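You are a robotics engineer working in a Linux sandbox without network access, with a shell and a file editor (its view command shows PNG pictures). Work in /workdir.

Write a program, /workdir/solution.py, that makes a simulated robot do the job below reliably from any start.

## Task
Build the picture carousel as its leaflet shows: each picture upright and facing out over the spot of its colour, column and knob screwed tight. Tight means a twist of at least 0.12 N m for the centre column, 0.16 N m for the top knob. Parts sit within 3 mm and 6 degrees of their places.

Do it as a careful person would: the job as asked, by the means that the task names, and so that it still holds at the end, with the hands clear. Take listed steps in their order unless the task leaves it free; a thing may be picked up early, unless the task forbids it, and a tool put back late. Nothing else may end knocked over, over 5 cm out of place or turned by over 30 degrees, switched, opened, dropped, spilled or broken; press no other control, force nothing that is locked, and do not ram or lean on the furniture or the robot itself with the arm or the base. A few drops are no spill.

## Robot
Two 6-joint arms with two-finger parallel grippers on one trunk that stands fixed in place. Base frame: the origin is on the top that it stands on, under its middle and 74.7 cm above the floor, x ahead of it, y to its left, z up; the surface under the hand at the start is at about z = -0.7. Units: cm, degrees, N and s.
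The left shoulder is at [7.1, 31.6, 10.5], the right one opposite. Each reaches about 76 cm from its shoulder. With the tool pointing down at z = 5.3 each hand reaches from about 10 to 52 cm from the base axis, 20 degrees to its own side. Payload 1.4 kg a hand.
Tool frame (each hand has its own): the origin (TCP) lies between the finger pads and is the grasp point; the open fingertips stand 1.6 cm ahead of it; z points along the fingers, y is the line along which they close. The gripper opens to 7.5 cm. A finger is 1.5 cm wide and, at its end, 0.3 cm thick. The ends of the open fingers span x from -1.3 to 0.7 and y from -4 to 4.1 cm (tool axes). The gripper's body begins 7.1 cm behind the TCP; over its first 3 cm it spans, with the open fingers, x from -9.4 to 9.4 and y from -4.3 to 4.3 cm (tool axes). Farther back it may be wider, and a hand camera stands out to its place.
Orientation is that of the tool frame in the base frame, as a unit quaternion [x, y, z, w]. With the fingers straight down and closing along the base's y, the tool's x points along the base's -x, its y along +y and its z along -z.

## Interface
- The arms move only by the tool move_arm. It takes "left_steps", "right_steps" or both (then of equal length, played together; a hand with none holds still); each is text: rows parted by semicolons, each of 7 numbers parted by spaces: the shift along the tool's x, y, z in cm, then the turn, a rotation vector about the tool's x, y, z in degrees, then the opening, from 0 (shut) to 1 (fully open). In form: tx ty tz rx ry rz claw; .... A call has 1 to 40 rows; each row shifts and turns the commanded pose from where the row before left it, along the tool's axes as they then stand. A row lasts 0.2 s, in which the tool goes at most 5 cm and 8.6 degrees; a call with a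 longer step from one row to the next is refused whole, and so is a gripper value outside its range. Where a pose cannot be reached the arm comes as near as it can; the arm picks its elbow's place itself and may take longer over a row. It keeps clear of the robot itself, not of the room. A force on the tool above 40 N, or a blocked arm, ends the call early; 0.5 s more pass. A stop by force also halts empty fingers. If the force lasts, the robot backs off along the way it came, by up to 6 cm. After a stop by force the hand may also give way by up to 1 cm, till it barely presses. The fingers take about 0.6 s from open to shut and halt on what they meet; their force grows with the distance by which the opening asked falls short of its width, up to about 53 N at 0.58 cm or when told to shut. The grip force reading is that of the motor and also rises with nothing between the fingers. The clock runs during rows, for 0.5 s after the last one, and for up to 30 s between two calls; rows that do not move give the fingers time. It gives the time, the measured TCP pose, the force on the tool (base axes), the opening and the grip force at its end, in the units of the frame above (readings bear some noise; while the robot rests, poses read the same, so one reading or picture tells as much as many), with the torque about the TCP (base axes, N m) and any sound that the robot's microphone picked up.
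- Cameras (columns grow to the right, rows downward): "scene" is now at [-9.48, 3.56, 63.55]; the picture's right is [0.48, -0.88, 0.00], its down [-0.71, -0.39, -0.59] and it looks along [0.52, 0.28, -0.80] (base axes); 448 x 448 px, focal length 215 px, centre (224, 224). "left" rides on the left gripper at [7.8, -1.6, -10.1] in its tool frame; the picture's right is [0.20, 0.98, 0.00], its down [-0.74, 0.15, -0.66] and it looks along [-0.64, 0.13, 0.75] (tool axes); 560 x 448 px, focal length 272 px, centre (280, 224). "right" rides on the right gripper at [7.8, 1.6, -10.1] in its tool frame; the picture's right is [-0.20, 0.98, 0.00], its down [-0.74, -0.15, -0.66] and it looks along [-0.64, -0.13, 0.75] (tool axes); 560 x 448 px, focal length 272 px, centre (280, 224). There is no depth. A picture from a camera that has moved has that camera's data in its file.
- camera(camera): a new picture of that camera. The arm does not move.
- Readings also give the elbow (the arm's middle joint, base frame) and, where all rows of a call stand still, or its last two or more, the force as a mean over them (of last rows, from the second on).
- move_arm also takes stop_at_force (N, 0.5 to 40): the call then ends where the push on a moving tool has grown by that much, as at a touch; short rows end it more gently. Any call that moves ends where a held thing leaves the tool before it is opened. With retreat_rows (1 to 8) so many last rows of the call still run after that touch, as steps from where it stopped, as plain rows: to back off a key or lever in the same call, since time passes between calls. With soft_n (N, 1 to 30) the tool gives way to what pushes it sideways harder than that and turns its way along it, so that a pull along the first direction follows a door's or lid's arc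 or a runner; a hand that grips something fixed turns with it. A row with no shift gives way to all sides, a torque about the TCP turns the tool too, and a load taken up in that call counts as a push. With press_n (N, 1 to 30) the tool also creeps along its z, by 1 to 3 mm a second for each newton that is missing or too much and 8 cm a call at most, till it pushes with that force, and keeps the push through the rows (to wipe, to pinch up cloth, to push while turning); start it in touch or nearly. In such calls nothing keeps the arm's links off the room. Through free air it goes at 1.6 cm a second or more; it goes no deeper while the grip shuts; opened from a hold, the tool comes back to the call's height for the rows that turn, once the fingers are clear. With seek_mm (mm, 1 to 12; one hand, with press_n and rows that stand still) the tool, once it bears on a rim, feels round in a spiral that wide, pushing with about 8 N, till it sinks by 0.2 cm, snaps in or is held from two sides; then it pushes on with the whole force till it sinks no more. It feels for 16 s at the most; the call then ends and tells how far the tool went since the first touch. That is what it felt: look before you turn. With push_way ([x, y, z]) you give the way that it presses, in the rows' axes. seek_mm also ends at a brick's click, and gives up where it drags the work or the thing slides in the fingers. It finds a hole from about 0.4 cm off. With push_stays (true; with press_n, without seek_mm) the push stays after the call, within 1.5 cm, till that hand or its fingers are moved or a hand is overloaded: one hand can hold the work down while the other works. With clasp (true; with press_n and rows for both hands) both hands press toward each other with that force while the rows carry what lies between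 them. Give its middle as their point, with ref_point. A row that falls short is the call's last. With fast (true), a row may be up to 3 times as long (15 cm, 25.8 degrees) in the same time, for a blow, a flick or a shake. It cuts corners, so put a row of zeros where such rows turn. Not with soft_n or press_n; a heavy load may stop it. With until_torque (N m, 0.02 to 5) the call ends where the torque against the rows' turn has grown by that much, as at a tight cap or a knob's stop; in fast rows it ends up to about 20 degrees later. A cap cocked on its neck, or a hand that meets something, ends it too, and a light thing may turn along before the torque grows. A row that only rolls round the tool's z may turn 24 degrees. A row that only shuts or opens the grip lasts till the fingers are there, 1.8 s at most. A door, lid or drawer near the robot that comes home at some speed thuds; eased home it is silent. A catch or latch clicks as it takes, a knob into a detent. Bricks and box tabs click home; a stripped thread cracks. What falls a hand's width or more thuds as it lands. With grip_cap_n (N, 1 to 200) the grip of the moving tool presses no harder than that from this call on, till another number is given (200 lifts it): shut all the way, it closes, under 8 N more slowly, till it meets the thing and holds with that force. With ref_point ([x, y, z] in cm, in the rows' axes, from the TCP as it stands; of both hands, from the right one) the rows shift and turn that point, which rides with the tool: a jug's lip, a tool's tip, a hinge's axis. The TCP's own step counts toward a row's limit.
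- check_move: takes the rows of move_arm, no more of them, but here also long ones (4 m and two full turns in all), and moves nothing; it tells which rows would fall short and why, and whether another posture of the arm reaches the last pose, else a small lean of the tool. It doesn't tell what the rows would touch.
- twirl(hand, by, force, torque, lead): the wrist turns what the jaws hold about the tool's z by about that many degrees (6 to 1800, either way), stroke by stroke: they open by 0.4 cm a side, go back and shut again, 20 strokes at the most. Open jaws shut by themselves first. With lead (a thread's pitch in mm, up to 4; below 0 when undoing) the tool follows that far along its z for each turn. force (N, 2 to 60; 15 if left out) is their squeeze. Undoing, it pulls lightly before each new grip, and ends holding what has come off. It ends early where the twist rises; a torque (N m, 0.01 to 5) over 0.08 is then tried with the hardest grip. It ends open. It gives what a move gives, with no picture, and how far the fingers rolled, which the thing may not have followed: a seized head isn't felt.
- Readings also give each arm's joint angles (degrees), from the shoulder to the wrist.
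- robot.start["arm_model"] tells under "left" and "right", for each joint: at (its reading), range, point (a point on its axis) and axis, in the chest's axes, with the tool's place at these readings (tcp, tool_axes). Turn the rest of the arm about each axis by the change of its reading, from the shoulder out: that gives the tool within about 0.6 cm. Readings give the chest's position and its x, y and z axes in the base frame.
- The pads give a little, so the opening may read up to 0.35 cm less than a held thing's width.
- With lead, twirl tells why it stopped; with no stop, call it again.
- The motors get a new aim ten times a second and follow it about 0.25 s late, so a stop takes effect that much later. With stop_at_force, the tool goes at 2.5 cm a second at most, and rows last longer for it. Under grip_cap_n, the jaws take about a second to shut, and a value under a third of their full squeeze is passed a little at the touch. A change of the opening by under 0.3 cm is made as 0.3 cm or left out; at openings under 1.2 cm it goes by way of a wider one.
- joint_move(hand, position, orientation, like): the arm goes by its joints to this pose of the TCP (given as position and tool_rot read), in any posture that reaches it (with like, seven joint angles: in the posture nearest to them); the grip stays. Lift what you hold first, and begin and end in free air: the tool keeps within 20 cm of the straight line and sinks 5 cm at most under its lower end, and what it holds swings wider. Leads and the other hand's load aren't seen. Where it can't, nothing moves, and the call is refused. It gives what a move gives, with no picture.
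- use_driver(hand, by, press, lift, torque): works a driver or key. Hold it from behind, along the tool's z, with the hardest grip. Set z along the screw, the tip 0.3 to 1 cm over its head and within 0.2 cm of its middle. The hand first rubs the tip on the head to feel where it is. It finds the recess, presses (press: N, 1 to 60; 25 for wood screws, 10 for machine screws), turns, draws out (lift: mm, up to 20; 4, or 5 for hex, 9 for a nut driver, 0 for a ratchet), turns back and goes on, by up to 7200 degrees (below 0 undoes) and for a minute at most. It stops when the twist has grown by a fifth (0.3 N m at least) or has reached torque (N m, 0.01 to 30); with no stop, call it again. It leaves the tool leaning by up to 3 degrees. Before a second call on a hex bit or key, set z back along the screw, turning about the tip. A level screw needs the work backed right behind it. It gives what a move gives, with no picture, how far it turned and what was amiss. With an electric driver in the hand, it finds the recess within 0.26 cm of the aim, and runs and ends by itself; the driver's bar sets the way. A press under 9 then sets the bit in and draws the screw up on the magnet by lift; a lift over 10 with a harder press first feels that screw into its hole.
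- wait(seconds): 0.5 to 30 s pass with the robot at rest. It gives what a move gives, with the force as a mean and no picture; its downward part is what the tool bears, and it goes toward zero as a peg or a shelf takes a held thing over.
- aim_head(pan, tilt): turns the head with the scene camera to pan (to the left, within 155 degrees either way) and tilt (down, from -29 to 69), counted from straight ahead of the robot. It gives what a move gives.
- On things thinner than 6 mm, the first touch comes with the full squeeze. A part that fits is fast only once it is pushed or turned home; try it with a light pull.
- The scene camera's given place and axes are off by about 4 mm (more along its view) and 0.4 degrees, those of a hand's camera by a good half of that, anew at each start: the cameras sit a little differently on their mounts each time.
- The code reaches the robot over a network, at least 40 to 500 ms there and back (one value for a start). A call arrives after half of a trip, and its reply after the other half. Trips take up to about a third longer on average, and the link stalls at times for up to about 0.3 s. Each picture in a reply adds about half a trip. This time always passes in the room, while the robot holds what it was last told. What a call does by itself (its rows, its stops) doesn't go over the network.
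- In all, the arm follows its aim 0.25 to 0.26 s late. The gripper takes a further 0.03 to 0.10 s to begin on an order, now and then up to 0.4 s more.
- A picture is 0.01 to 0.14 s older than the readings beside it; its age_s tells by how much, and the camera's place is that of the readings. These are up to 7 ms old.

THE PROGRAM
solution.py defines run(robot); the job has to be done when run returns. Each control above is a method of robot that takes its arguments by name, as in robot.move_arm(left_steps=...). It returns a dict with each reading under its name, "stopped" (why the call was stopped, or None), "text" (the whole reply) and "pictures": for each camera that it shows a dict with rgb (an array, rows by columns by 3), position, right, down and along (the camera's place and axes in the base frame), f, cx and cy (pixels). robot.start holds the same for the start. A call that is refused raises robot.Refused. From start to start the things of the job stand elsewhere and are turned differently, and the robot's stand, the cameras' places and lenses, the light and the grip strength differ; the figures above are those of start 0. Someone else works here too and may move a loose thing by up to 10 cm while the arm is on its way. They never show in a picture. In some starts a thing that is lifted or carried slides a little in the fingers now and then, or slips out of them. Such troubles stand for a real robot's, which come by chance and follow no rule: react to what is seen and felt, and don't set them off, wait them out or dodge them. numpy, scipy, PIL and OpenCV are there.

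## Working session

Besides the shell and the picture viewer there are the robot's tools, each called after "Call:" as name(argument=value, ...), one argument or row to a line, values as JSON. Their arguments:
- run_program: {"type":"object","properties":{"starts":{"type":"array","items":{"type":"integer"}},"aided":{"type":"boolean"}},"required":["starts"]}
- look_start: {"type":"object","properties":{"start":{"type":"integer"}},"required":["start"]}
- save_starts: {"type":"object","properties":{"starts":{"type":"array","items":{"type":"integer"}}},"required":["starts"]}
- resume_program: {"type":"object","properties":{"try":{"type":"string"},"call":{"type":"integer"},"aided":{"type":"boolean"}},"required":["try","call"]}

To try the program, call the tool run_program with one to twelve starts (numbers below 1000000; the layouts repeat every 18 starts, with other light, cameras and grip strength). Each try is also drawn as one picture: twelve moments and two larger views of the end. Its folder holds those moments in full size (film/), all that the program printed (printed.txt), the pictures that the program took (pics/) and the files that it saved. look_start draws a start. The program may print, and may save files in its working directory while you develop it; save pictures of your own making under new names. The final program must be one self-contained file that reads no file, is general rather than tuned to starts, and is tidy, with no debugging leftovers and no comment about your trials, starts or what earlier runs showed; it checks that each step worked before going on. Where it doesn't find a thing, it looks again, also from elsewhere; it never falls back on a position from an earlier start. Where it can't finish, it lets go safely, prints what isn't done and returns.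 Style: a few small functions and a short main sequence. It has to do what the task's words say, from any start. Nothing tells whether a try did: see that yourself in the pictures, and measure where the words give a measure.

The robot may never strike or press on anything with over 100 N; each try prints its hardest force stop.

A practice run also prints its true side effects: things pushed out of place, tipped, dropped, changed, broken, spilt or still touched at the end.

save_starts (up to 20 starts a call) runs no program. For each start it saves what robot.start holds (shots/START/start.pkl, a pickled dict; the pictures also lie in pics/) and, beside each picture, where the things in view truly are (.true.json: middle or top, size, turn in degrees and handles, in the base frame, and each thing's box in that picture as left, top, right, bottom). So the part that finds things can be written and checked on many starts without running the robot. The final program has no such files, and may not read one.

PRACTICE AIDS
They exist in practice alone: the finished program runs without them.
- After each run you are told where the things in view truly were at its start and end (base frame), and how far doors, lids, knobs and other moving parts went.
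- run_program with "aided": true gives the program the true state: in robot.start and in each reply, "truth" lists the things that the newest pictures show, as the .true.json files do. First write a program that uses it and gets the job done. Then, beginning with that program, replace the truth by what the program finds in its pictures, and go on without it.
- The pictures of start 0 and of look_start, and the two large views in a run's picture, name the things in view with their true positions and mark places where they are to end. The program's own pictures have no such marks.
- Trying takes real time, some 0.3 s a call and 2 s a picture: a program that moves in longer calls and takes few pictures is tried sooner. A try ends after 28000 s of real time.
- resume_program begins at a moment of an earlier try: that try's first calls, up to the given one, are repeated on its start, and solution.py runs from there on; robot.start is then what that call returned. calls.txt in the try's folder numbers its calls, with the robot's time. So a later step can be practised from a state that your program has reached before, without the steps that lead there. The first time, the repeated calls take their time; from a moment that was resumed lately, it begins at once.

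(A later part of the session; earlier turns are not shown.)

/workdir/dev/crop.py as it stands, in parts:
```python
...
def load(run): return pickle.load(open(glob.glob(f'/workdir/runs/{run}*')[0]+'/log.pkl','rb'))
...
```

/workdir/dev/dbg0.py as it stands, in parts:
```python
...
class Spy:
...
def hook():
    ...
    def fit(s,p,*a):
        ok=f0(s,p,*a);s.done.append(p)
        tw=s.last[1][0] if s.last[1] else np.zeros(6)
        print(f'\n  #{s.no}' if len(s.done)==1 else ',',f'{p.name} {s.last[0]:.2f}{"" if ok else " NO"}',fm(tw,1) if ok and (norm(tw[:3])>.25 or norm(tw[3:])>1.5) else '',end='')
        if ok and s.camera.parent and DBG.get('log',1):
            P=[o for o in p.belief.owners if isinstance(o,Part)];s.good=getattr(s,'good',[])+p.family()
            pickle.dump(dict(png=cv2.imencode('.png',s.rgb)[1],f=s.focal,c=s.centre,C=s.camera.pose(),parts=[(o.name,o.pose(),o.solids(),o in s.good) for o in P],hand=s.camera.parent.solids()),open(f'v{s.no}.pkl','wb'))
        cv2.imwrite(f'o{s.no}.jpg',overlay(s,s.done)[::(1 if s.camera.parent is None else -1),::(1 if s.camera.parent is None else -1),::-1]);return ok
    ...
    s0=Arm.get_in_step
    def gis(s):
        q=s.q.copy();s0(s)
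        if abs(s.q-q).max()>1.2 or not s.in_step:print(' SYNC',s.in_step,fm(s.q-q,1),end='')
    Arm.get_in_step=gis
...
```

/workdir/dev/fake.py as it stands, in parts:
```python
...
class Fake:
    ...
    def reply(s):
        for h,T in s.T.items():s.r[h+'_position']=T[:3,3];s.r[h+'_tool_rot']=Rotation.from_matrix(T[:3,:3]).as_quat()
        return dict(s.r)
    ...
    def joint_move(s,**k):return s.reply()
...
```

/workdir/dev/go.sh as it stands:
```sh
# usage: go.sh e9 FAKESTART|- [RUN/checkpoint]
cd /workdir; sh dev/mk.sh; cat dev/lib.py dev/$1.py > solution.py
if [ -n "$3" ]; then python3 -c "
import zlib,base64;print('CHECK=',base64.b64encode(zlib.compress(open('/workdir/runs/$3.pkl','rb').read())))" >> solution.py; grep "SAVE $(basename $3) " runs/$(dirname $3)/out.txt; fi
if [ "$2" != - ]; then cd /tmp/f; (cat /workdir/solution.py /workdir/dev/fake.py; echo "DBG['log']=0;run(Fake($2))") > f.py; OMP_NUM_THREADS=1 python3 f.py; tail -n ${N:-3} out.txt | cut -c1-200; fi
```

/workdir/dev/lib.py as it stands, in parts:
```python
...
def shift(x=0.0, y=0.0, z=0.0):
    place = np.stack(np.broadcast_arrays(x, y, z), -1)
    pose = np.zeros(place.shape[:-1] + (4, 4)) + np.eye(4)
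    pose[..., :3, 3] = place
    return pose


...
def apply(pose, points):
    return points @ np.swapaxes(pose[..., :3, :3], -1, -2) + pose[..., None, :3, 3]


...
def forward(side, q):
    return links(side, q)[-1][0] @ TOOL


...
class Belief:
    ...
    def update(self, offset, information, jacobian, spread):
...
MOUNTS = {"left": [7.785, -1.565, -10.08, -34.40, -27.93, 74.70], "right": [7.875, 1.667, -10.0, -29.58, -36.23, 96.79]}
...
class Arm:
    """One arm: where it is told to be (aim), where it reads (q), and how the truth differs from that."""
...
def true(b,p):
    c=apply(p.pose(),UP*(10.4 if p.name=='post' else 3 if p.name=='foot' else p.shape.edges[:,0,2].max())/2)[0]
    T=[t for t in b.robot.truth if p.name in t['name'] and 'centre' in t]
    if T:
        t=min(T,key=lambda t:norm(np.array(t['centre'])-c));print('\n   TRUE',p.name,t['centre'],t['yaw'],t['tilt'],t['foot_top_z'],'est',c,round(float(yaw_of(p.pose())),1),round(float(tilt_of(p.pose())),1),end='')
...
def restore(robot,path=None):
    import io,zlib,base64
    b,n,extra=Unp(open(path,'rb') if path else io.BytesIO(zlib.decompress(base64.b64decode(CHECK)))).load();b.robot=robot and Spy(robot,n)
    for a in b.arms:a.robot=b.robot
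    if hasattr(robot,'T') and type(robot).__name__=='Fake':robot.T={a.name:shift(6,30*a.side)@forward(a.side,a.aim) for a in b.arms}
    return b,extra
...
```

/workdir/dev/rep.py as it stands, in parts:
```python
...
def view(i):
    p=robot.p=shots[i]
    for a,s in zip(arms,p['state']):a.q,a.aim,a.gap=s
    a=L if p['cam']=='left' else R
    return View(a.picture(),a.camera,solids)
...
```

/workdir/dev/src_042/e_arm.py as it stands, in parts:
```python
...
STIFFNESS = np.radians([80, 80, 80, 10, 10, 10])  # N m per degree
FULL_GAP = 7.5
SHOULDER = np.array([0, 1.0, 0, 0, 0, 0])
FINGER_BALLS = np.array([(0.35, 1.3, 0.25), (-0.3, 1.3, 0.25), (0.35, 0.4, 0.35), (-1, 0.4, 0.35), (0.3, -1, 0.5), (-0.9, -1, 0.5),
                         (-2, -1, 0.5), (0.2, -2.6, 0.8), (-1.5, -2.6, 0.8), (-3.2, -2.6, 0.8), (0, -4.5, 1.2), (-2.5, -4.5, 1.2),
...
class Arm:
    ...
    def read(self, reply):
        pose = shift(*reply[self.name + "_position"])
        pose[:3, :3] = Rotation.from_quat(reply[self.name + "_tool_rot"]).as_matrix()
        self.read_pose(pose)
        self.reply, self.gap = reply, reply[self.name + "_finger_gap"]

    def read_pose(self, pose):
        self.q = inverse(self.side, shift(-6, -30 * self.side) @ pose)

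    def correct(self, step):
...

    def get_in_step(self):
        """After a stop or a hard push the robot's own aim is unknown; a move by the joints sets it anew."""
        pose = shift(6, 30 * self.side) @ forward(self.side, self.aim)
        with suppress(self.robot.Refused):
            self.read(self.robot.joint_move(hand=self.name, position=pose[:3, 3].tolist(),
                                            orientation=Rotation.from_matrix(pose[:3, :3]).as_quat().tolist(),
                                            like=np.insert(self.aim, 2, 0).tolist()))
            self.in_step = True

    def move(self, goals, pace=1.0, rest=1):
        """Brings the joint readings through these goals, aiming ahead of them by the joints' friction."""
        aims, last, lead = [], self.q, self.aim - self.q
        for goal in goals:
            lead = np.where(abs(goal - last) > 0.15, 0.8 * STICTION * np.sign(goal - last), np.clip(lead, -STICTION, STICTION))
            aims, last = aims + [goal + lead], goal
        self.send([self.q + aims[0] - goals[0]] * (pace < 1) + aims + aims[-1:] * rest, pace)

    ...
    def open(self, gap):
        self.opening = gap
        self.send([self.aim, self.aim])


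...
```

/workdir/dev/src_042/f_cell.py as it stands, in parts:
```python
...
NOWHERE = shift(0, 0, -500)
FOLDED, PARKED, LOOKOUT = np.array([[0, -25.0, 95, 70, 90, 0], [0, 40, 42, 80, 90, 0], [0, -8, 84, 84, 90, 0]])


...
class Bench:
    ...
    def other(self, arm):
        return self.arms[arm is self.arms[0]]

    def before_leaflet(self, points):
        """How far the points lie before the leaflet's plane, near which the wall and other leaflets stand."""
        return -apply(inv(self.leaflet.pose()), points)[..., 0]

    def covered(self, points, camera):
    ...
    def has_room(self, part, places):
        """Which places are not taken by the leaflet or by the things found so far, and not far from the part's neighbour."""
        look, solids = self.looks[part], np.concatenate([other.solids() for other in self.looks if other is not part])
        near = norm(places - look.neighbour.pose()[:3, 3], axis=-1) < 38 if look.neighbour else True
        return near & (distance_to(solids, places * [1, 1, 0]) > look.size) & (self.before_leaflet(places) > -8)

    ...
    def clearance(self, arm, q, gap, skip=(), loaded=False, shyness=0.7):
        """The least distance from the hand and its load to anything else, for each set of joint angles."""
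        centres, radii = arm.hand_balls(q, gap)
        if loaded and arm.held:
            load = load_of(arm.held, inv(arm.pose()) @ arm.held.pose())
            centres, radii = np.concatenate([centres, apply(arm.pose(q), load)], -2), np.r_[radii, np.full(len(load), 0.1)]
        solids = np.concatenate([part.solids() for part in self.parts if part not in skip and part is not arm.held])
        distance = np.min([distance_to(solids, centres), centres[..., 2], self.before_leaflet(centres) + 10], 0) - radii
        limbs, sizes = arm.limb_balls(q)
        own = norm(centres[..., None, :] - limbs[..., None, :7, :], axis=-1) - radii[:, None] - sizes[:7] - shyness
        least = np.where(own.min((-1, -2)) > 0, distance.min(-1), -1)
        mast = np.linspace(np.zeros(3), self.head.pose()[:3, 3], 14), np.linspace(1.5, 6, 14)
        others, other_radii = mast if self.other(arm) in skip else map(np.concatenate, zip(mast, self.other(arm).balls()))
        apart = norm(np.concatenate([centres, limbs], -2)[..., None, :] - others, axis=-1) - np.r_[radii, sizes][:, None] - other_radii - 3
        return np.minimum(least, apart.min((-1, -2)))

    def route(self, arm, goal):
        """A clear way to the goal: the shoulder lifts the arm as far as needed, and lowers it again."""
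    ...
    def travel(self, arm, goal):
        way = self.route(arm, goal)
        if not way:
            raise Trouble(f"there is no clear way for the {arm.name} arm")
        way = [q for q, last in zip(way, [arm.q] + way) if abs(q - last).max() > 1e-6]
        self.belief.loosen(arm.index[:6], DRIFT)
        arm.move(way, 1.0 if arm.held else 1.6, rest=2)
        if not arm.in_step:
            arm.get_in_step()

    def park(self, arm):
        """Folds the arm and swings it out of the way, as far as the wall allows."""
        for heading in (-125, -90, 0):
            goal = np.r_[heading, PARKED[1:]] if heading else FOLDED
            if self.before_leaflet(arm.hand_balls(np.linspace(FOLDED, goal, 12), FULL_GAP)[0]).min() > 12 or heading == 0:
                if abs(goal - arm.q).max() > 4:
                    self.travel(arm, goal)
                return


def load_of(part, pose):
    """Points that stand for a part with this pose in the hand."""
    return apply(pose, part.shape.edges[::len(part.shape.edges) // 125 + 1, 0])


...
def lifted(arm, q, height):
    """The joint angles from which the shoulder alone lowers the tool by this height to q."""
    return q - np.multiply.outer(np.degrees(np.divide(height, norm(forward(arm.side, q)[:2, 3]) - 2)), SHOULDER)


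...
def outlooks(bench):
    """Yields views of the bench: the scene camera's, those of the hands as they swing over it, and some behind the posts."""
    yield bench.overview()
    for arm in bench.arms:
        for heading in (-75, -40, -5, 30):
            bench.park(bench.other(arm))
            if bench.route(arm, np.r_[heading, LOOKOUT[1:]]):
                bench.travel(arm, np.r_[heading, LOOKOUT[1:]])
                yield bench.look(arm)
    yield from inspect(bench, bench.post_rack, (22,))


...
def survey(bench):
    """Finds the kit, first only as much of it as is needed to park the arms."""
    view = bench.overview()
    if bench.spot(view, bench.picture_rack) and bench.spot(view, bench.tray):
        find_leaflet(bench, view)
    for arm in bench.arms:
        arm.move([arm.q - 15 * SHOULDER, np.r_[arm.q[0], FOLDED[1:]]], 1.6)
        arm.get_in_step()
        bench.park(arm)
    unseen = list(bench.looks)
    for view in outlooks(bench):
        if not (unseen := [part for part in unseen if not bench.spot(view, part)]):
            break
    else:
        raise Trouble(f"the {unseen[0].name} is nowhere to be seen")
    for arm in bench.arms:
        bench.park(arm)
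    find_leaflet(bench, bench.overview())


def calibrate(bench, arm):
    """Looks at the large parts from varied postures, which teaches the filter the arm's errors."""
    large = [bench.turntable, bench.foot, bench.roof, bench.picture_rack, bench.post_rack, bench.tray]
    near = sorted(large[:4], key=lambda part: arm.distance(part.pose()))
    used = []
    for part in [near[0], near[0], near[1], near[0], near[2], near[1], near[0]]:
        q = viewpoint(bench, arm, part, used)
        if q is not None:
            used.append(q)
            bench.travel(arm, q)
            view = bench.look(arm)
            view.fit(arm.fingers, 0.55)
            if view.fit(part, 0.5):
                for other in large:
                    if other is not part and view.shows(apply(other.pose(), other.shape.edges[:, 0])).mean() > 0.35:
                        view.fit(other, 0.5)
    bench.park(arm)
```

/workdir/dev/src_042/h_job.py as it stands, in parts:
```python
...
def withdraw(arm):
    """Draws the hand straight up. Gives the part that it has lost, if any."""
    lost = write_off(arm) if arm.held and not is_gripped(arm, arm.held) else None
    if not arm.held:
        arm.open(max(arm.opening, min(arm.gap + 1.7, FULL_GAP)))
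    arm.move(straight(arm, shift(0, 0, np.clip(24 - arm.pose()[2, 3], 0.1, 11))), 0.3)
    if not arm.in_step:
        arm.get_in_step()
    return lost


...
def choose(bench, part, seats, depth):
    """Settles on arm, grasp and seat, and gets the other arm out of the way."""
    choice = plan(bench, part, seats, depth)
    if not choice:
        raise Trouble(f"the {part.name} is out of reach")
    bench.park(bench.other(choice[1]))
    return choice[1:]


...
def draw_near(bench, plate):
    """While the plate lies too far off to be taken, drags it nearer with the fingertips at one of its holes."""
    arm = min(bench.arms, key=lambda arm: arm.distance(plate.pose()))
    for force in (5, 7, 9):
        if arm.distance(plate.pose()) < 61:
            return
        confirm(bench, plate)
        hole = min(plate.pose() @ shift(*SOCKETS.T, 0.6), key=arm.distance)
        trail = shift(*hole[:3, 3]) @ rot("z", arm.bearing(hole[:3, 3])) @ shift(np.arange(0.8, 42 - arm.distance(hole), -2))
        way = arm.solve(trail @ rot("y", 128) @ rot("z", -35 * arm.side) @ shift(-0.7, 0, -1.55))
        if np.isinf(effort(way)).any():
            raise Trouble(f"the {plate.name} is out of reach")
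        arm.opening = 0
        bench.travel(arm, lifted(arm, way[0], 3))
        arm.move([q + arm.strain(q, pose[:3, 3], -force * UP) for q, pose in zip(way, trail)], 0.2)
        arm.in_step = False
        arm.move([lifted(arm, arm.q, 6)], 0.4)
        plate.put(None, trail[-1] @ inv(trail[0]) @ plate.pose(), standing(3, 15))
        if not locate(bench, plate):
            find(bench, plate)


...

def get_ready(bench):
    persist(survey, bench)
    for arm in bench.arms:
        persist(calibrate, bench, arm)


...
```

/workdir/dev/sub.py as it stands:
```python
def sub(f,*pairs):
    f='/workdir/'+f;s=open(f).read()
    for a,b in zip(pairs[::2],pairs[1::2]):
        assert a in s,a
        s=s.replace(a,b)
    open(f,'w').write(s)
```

View /workdir/v/m.png

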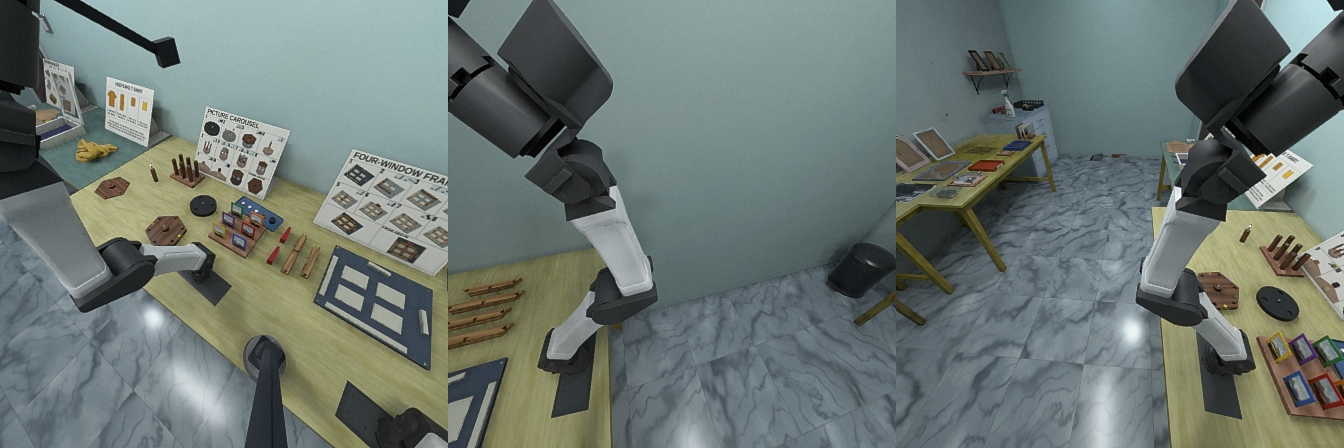

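```bash
cd /workdir/dev; cat fake.py; python3 - <<'E'
from sub import sub
sub('src/e_arm.py',
"""FULL_GAP = 7.5
""","""FULL_GAP = 7.5
FOLDED, PARKED, LOOKOUT = np.array([[0, -25.0, 95, 70, 90, 0], [0, -38, 47, 25, 90, 0], [0, -8, 84, 84, 90, 0]])
""",
"""        self.reply, self.gap = reply, reply[self.name + "_finger_gap"]
""","""        self.reply, self.gap = reply, reply[self.name + "_finger_gap"]
        self.parked = abs(np.delete(reply[self.name + "_joint angles"], 2) - PARKED).max() < 10
        if self.parked:  # the wrist is behind the base, which the pose does not tell
            self.q = PARKED
""",
'''    def get_in_step(self):
        """After a stop or a hard push the robot's own aim is unknown; a move by the joints sets it anew."""
        pose = shift(6, 30 * self.side) @ forward(self.side, self.aim)
''','''    def joint_move(self, aim):
        """This also sets the robot's own aim anew, which is unknown after a stop or a hard push."""
        pose = shift(6, 30 * self.side) @ forward(self.side, aim)
''',
"""like=np.insert(self.aim, 2, 0).tolist()))
            self.in_step = True
""","""like=np.insert(aim, 2, 0).tolist()))
            self.aim, self.in_step = aim, True
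""")
s=open('../src/f_cell.py').read()
a=s.index("    def park(self, arm):");b=s.index("def load_of")
sub('src/f_cell.py',
"""FOLDED, PARKED, LOOKOUT = np.array([[0, -25.0, 95, 70, 90, 0], [0, 40, 42, 80, 90, 0], [0, -8, 84, 84, 90, 0]])
""","",
s[a:b],'''    def park(self, arm):
        """Folds the arm and, unless it holds something, leans it back out of the way."""
        if not arm.parked:
            self.travel(arm, FOLDED)
            arm.joint_move(FOLDED if arm.held else PARKED)

    def summon(self, arm):
        """Gives this arm the bench to itself."""
        self.park(self.other(arm))
        if arm.parked:
            arm.joint_move(FOLDED)


''',
"            arm.get_in_step()\n\n    def park","            arm.joint_move(arm.aim)\n\n    def park",
'''    def before_leaflet(self, points):
        """How far the points lie before the leaflet's plane, near which the wall and other leaflets stand."""
        return -apply(inv(self.leaflet.pose()), points)[..., 0]
''','''    def off_walls(self, points):
        """How far the points lie from where walls may be: behind the leaflet, and some way beside the kit and the robot."""
        frame = inv(self.leaflet.pose())
        sides = [(frame @ thing.pose())[1, 3] for thing in [*self.looks, *(arm.base for arm in self.arms)]]
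        behind, aside, _ = np.moveaxis(apply(frame, points), -1, 0)
        return np.min([10 - behind, aside - min(sides) + 32, max(sides) + 32 - aside], 0)
''',
"(self.before_leaflet(places) > -8)","(self.off_walls(places) > 2)",
"self.before_leaflet(centres) + 10]","self.off_walls(centres)]",
"""            bench.park(bench.other(arm))
            if bench.route(arm, np.r_[heading""","""            bench.summon(arm)
            if bench.route(arm, np.r_[heading""",
"""        bench.park(bench.other(arm))
        while len(used)""","""        bench.summon(arm)
        while len(used)""",
'''    """Finds the kit, first only as much of it as is needed to park the arms."""
''','''    """Finds the kit. The leaflet comes early, so that its pictures are not taken for parts."""
''',
"""    for arm in bench.arms:
        arm.move([arm.q - 15 * SHOULDER, np.r_[arm.q[0], FOLDED[1:]]], 1.6)
        arm.get_in_step()
        bench.park(arm)
""","",
"""    used = []
    for part in [near[0]""","""    used = []
    bench.summon(arm)
    for part in [near[0]""",
"""                        view.fit(other, 0.5)
    bench.park(arm)
""","""                        view.fit(other, 0.5)
""")
sub('src/h_job.py',
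"""    if not arm.in_step:
        arm.get_in_step()
""","""    if not arm.in_step:
        arm.joint_move(arm.aim)
""",
'''Gives the part that it has lost, if any."""
''','''Gives the part that it has lost, if any."""
    if arm.parked:
        return None
''',
"    bench.park(bench.other(choice[1]))\n","    bench.summon(choice[1])\n",
"""        arm.opening = 0
        bench.travel(arm, lifted(arm, way[0], 3))""","""        bench.summon(arm)
        arm.opening = 0
        bench.travel(arm, lifted(arm, way[0], 3))""",
"""def get_ready(bench):
""","""def get_ready(bench):
    for arm in bench.arms:
        arm.move([arm.q - 15 * SHOULDER, np.r_[arm.q[0], FOLDED[1:]], FOLDED], 1.6)
        arm.joint_move(PARKED)
""")
E
grep -n "get_in_step\|before_leaflet\|\.park(" ../src/*.py dbg0.py fake.py
```

```text
# kinematic stand-in for the robot: perfect arm, every fit succeeds without change
sys.path.insert(0,"/workdir/dev")
from tr import start as _start
class Fake:
    class Refused(Exception):pass
    def __init__(s,n):
        s.start=_start(n);s.r=dict(s.start,text='');s.T={}
        for h in MOUNTS:
            s.T[h]=shift(*s.r[h+'_position']);s.T[h][:3,:3]=Rotation.from_quat(s.r[h+'_tool_rot']).as_matrix()
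    def reply(s):
        for h,T in s.T.items():s.r[h+'_position']=T[:3,3];s.r[h+'_tool_rot']=Rotation.from_matrix(T[:3,:3]).as_quat()
        return dict(s.r)
    def move_arm(s,**k):
        s.r['time']+=.7
        for h in MOUNTS:
            for row in filter(None,k.get(h+'_steps','').split(';')):
                v=np.array(row.split(),float);s.T[h]=s.T[h]@to_pose(v[:6]);s.r[h+'_finger_gap']=v[6]*7.5;s.r['time']+=.2
        return s.reply()
    def joint_move(s,**k):return s.reply()
    def camera(s,camera):
        p=dict(s.start['pictures'][camera])
        if camera in MOUNTS:
            C=s.T[camera]@to_pose(MOUNTS[camera]);p.update(position=C[:3,3],right=C[:3,0],down=C[:3,1],along=C[:3,2],rgb=p['rgb'])
        return {'pictures':{camera:p}}
STICTION[:]=0
_m=View.match
View.match=lambda s,p:_m(s,p) if s.camera.parent is None else (.9,(np.zeros(6),np.zeros((6,6)),p.jacobian(),np.eye(6)))
def grip(arm,part,*a,**k): arm.open(0)
STIFFNESS*=1000
def stroke(arm,way,f):
    arm.move(way);DBG['k']=DBG.get('k',0)+1;print(' s',len(way),end='');return .5*(DBG['k']%6==0)
def touch(*a):pass
def is_gripped(*a):return True
def height_over(*a):return -.8
def tell_colours(b,p,x):next(inspect(b,p));return dict(zip(COLOURS,range(6) if p is b.turntable else [2,1,5,0,4,3]))
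_rs=restore
def restore(r):
    b,e=_rs(r)
    for a in b.arms:a.lag*=0
    return b,e
def follow_slide(*a):pass
_sv=survey
def survey(b):
    _sv(b)
    if norm(b.foot.pose()[:2,3]-[49.2,28.6])<3:
        for p,(x,y,a) in {b.turntable:(36.5,43.7,148),b.roof:(65.9,72.7,50),b.post_rack:(70.7,36.4,-39),b.column:(69.6,52.2,-104)}.items():p.put(None,shift(x,y)@rot('z',a),standing(.5,2))
        print('\nCOLUMN',b.column.pose()[:3,3])
../src/f_cell.py:168:        self.park(self.other(arm))
../src/f_cell.py:301:        bench.park(arm)
../src/h_job.py:61:        bench.park(arm)
../src/h_job.py:513:            bench.park(arm)
dbg0.py:82:    s0=Arm.get_in_step
dbg0.py:86:    Arm.get_in_step=gis
```

```bash
cd /workdir/dev; python3 - <<'E'
from sub import sub
sub('src/h_job.py',"""    for arm in bench.arms:
        arm.move([arm.q - 15 * SHOULDER, np.r_[arm.q[0], FOLDED[1:]], FOLDED], 1.6)
        arm.joint_move(PARKED)
""","")
sub('src/f_cell.py','''    """Finds the kit. The leaflet comes early, so that its pictures are not taken for parts."""
''','''    """Parks the arms and finds the kit. The leaflet comes early, so that its pictures are not taken for parts."""
    for arm in bench.arms:
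        if not arm.parked:
            arm.move([arm.q - 15 * SHOULDER, np.r_[arm.q[0], FOLDED[1:]], FOLDED], 1.6)
            arm.joint_move(PARKED)
''')
sub('dev/dbg0.py',"s0=Arm.get_in_step","s0=Arm.joint_move","def gis(s):","def gis(s,aim):","q=s.q.copy();s0(s)\n","q=aim;s0(s,aim)\n","abs(s.q-q).max()>1.2 or","abs(s.q-q).max()>3 or","Arm.get_in_step=gis","Arm.joint_move=gis")
sub('dev/fake.py',"    def joint_move(s,**k):return s.reply()","""    def joint_move(s,hand,position,orientation,like):
        s.T[hand]=shift(*position);s.T[hand][:3,:3]=Rotation.from_quat(orientation).as_matrix();s.r[hand+'_joint angles']=like;return s.reply()""",
"""        for h in MOUNTS:
            for row""","""        for h in MOUNTS:
            assert not (k.get(h+'_steps') and abs(s.r[h+'_joint angles'][3]-47)<.01),'rows while parked'
            for row""")
E
cd ..; sh dev/go.sh e13 -; (sh dev/fk.sh 5 > /tmp/0.txt; sh dev/fk.sh 14 >> /tmp/0.txt; sh dev/fk.sh 48 >> /tmp/0.txt) & (sh dev/fk.sh 9 > /tmp/1.txt; sh dev/fk.sh 11 >> /tmp/1.txt; sh dev/fk.sh 0 >> /tmp/1.txt); wait; cat /tmp/0.txt /tmp/1.txt | cut -c1-500
```

```text
5: gli.r10 gli.r10 gli.r10 tur.l5 col.l10 col.r10 pos.l15 pos.l10 pos.l10 pos.l10 pos.l10 pos.l10 col.l10 col.l10 pic.r18 col.l10 pic.l18 col.l10 pic.l20 col.l10 pic.l25 col.r10 col.r10 pic.r18 col.l10 pic.r18 roo.l20 col.r15 kno.r15  arcs  s 18 s 31 s 8 s 2 s 17
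14: gli.r10 gli.r10 gli.r5 tur.r10 col.l35 pos.r20 col.r10 pos.r15 pos.r30 col.r10 pos.r10 pos.r25 col.r10 pos.r20 col.r5 pic.r20 col.r10 pic.r20 col.r5 pic.r20 col.r10 pic.r20 col.r10 pic.r20 col.r5 pic.r20 roo.r20 col.r15 kno.r15  arcs  s 7 s 13 s 7 s 2 s 17
48: gli.l10 gli.l10 gli.l5 tur.l10 Trying again, since the column is out of reach. Trying again, since the column is out of reach. Trying again, since the column is out of reach. Trying again, since the column is out of reach. Giving up, since the column is out of reach. Not done: column, posts, pictures,   arcs 
9: gli.l10 gli.l10 gli.l10 tur.l10 col.l55 col.l15 col.l15 col.l15 pos.l40 col.l15 pos.l50 pos.l50 col.l15 col.l20 pos.l55 col.l15 col.l15 pos.l55 col.l15 pos.l65 col.l15 pic.l22 col.l15 pic.l22 col.l15 pic.l22 col.l15 pic.l22 col.l15 pic.l22 col.l15 pic.l22 roo.l20 col.l20 kno.l25  arcs  s 10 s 19 s 8 s 1 s 15
11: gli.l10 gli.l10 gli.l10 tur.l15 col.l10 col.l10 pos.l10 pos.l15 pos.l15 pos.l15 pos.l20 pos.l25 col.l5 pic.l15 col.l5 pic.l15 col.l10 pic.l15 col.l10 pic.l15 col.l5 pic.l15 col.l10 pic.l15 roo.l15 col.l10 kno.l15  arcs  s 15 s 31 s 9 s 2 s 20
0: gli.l10 gli.l10 gli.l15 tur.l10 col.l10 col.l10 pos.l10 pos.l10 pos.l10 pos.l10 pos.l10 pos.l15 col.l5 col.l5 pic.l18 col.l5 col.l5 pic.r25 pic.l15 col.l5 pic.l15 col.l5 pic.l25 col.l5 pic.l15 roo.l15 col.l15 kno.l20  arcs  s 17 s 31 s 11 s 2 s 21
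```

```bash
cd /workdir/dev; python3 - <<'E'
from lib import *
import json,glob
for n in (48,14):
    b,_=restore(None,f'/tmp/f{n}/cal.pkl')
    print([(p.name,p.pose()[:2,3].round().tolist()) for p in [*b.looks,b.leaflet]])
    print({t['name']:t.get('centre') for f in glob.glob(f'../shots/{n}/pics/*.true.json') for t in json.load(open(f))['things'] if 'pict' not in t['name']})
E
```

```text
[('picture rack', [29.0, 19.0]), ('turntable', [13.0, 61.0]), ('roof', [25.0, 62.0]), ('post rack', [42.0, 60.0]), ('foot', [24.0, 40.0]), ('tray', [42.0, 26.0]), ('column', [48.0, 69.0]), ('leaflet', [49.0, 45.0])]
{'carousel foot': [22.2, 39.3, 1.2], 'turntable': [11.0, 60.6, 2.0], 'grooved post': [43.3, 55.0, 5.5], 'carousel roof': [28.4, 84.5, 0.7], 'centre column': [34.1, 72.0, 4.9], 'top knob': [41.4, 17.8, 1.2]}
[('picture rack', [33.0, -40.0]), ('turntable', [23.0, -1.0]), ('roof', [22.0, 20.0]), ('post rack', [45.0, 1.0]), ('foot', [23.0, -21.0]), ('tray', [47.0, -39.0]), ('column', [45.0, 18.0]), ('leaflet', [55.0, -18.0])]
{'carousel foot': [22.2, -20.5, 1.1], 'nylon glide': [46.5, -38.2, 0.6], 'turntable': [22.1, -0.3, 1.9], 'grooved post': [47.5, -3.0, 5.4]}
```

Call:
save_starts(
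  starts=[400,401,402,403,404,405,406,407,408,409,410,411,412,413,414,415,416,417,418,419],
)

```text
shots/400: start.pkl, pics/000_scene.true.json, pics/000_right.true.json, pics/000_left.true.json
shots/401: start.pkl, pics/000_scene.true.json, pics/000_right.true.json, pics/000_left.true.json
shots/402: start.pkl, pics/000_scene.true.json, pics/000_right.true.json, pics/000_left.true.json
shots/403: start.pkl, pics/000_scene.true.json, pics/000_right.true.json, pics/000_left.true.json
shots/404: start.pkl, pics/000_scene.true.json, pics/000_right.true.json, pics/000_left.true.json
shots/405: start.pkl, pics/000_scene.true.json, pics/000_right.true.json, pics/000_left.true.json
shots/406: start.pkl, pics/000_scene.true.json, pics/000_right.true.json, pics/000_left.true.json
shots/407: start.pkl, pics/000_scene.true.json, pics/000_right.true.json, pics/000_left.true.json
shots/408: start.pkl, pics/000_scene.true.json, pics/000_right.true.json, pics/000_left.true.json
shots/409: start.pkl, pics/000_scene.true.json, pics/000_right.true.json, pics/000_left.true.json
shots/410: start.pkl, pics/000_scene.true.json, pics/000_right.true.json, pics/000_left.true.json
shots/411: start.pkl, pics/000_scene.true.json, pics/000_right.true.json, pics/000_left.true.json
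shots/412: start.pkl, pics/000_scene.true.json, pics/000_right.true.json, pics/000_left.true.json
shots/413: start.pkl, pics/000_scene.true.json, pics/000_right.true.json, pics/000_left.true.json
shots/414: start.pkl, pics/000_scene.true.json, pics/000_right.true.json, pics/000_left.true.json
shots/415: start.pkl, pics/000_scene.true.json, pics/000_right.true.json, pics/000_left.true.json
shots/416: start.pkl, pics/000_scene.true.json, pics/000_right.true.json, pics/000_left.true.json
shots/417: start.pkl, pics/000_scene.true.json, pics/000_right.true.json, pics/000_left.true.json
shots/418: start.pkl, pics/000_scene.true.json, pics/000_right.true.json, pics/000_left.true.json
shots/419: start.pkl, pics/000_scene.true.json, pics/000_right.true.json, pics/000_left.true.json
```

```bash
cd /workdir; cat > dev/stands.py <<'E'
import json,glob,os,collections,numpy as np
L=collections.defaultdict(list)
for n in sorted(map(int,os.listdir('/workdir/shots'))):
    T={t['name']:t for f in glob.glob(f'/workdir/shots/{n}/pics/*.true.json') for t in json.load(open(f))['things'] if 'centre' in t and ('small' in t['name'] or t['name'] in('turntable','carousel foot'))}
    for g in L[n%18]:
        k=next((k for k in T if k in g[0]),None)
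        if k and np.abs(np.subtract(T[k]['centre'],g[0][k]['centre'])[:2]).max()<1:g[0].update(T);g[1].append(n);break
    else:L[n%18].append((T,[n]))
for l in sorted(L):
    print(l,' | '.join(f"{T.get('carousel foot',{}).get('centre',[0,0])[:2]} {T.get('small red picture',{}).get('yaw')} n={len(ns)} {ns[-2:] if len(L[l])>1 else ''}" for T,ns in L[l]))
E
python3 dev/stands.py
```

```text
0 [24.4, 12.1] -93.0 n=3 
1 [35.1, 10.1] -96.0 n=3 
2 [23.8, 17.2] -93.0 n=3 
3 [18.8, 9.0] -91.0 n=3 
4 [27.7, 29.6] -93.0 n=4 
5 [25.9, -0.1] -89.0 n=4 
6 [38.7, 10.0] -95.0 n=3 
7 [23.2, -2.4] -97.0 n=3 
8 [23.1, 11.8] -95.0 n=3 
9 [49.2, 28.6] -129.0 n=3 
10 [19.8, -3.1] -90.0 n=3 
11 [33.2, 38.9] -88.0 n=3 
12 [22.2, 39.3] -87.0 n=2 
13 [28.6, 7.5] -94.0 n=3 
14 [22.2, -20.5] -85.0 n=3 
15 [16.0, 11.7] -92.0 n=3 
16 [26.0, -6.4] -84.0 n=3 
17 [33.2, -4.3] -91.0 n=3 
```

Call:
save_starts(
  starts=[420,421,422,423,424,425,426,427,428,429,430,431,432,433,434,435,436,437,438,439],
)

```text
shots/420: start.pkl, pics/000_scene.true.json, pics/000_right.true.json, pics/000_left.true.json
shots/421: start.pkl, pics/000_scene.true.json, pics/000_right.true.json, pics/000_left.true.json
shots/422: start.pkl, pics/000_scene.true.json, pics/000_right.true.json, pics/000_left.true.json
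shots/423: start.pkl, pics/000_scene.true.json, pics/000_right.true.json, pics/000_left.true.json
shots/424: start.pkl, pics/000_scene.true.json, pics/000_right.true.json, pics/000_left.true.json
shots/425: start.pkl, pics/000_scene.true.json, pics/000_right.true.json, pics/000_left.true.json
shots/426: start.pkl, pics/000_scene.true.json, pics/000_right.true.json, pics/000_left.true.json
shots/427: start.pkl, pics/000_scene.true.json, pics/000_right.true.json, pics/000_left.true.json
shots/428: start.pkl, pics/000_scene.true.json, pics/000_right.true.json, pics/000_left.true.json
shots/429: start.pkl, pics/000_scene.true.json, pics/000_right.true.json, pics/000_left.true.json
shots/430: start.pkl, pics/000_scene.true.json, pics/000_right.true.json, pics/000_left.true.json
shots/431: start.pkl, pics/000_scene.true.json, pics/000_right.true.json, pics/000_left.true.json
shots/432: start.pkl, pics/000_scene.true.json, pics/000_right.true.json, pics/000_left.true.json
shots/433: start.pkl, pics/000_scene.true.json, pics/000_right.true.json, pics/000_left.true.json
shots/434: start.pkl, pics/000_scene.true.json, pics/000_right.true.json, pics/000_left.true.json
shots/435: start.pkl, pics/000_scene.true.json, pics/000_right.true.json, pics/000_left.true.json
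shots/436: start.pkl, pics/000_scene.true.json, pics/000_right.true.json, pics/000_left.true.json
shots/437: start.pkl, pics/000_scene.true.json, pics/000_right.true.json, pics/000_left.true.json
shots/438: start.pkl, pics/000_scene.true.json, pics/000_right.true.json, pics/000_left.true.json
shots/439: start.pkl, pics/000_scene.true.json, pics/000_right.true.json, pics/000_left.true.json
```

Call:
save_starts(
  starts=[440,441,442,443,444,445,446,447,448,449,450,451,452,453,454,455,456,457,458,459],
)

```text
shots/440: start.pkl, pics/000_scene.true.json, pics/000_right.true.json, pics/000_left.true.json
shots/441: start.pkl, pics/000_scene.true.json, pics/000_right.true.json, pics/000_left.true.json
shots/442: start.pkl, pics/000_scene.true.json, pics/000_right.true.json, pics/000_left.true.json
shots/443: start.pkl, pics/000_scene.true.json, pics/000_right.true.json, pics/000_left.true.json
start 444: the simulator could not run this start; take another
shots/445: start.pkl, pics/000_scene.true.json, pics/000_right.true.json, pics/000_left.true.json
shots/446: start.pkl, pics/000_scene.true.json, pics/000_right.true.json, pics/000_left.true.json
shots/447: start.pkl, pics/000_scene.true.json, pics/000_right.true.json, pics/000_left.true.json
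shots/448: start.pkl, pics/000_scene.true.json, pics/000_right.true.json, pics/000_left.true.json
shots/449: start.pkl, pics/000_scene.true.json, pics/000_right.true.json, pics/000_left.true.json
shots/450: start.pkl, pics/000_scene.true.json, pics/000_right.true.json, pics/000_left.true.json
shots/451: start.pkl, pics/000_scene.true.json, pics/000_right.true.json, pics/000_left.true.json
shots/452: start.pkl, pics/000_scene.true.json, pics/000_right.true.json, pics/000_left.true.json
shots/453: start.pkl, pics/000_scene.true.json, pics/000_right.true.json, pics/000_left.true.json
shots/454: start.pkl, pics/000_scene.true.json, pics/000_right.true.json, pics/000_left.true.json
shots/455: start.pkl, pics/000_scene.true.json, pics/000_right.true.json, pics/000_left.true.json
shots/456: start.pkl, pics/000_scene.true.json, pics/000_right.true.json, pics/000_left.true.json
shots/457: start.pkl, pics/000_scene.true.json, pics/000_right.true.json, pics/000_left.true.json
shots/458: start.pkl, pics/000_scene.true.json, pics/000_right.true.json, pics/000_left.true.json
shots/459: start.pkl, pics/000_scene.true.json, pics/000_right.true.json, pics/000_left.true.json
```

```bash
cd /workdir; python3 dev/stands.py
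```

```text
0 [24.4, 12.1] -93.0 n=5 
1 [35.1, 10.1] -96.0 n=5 
2 [23.8, 17.2] -93.0 n=5 
3 [18.8, 9.0] -91.0 n=5 
4 [27.7, 29.6] -93.0 n=6 
5 [25.9, -0.1] -89.0 n=6 
6 [38.7, 10.0] -95.0 n=6 
7 [23.2, -2.4] -97.0 n=6 
8 [23.1, 11.8] -95.0 n=6 
9 [49.2, 28.6] -129.0 n=5 [423, 459] | [30.0, 51.5] -84.0 n=1 [441]
10 [19.8, -3.1] -90.0 n=5 
11 [33.2, 38.9] -88.0 n=5 
12 [22.2, 39.3] -87.0 n=3 
13 [28.6, 7.5] -94.0 n=5 
14 [22.2, -20.5] -85.0 n=5 
15 [16.0, 11.7] -92.0 n=5 
16 [26.0, -6.4] -84.0 n=5 
17 [33.2, -4.3] -91.0 n=5 
```

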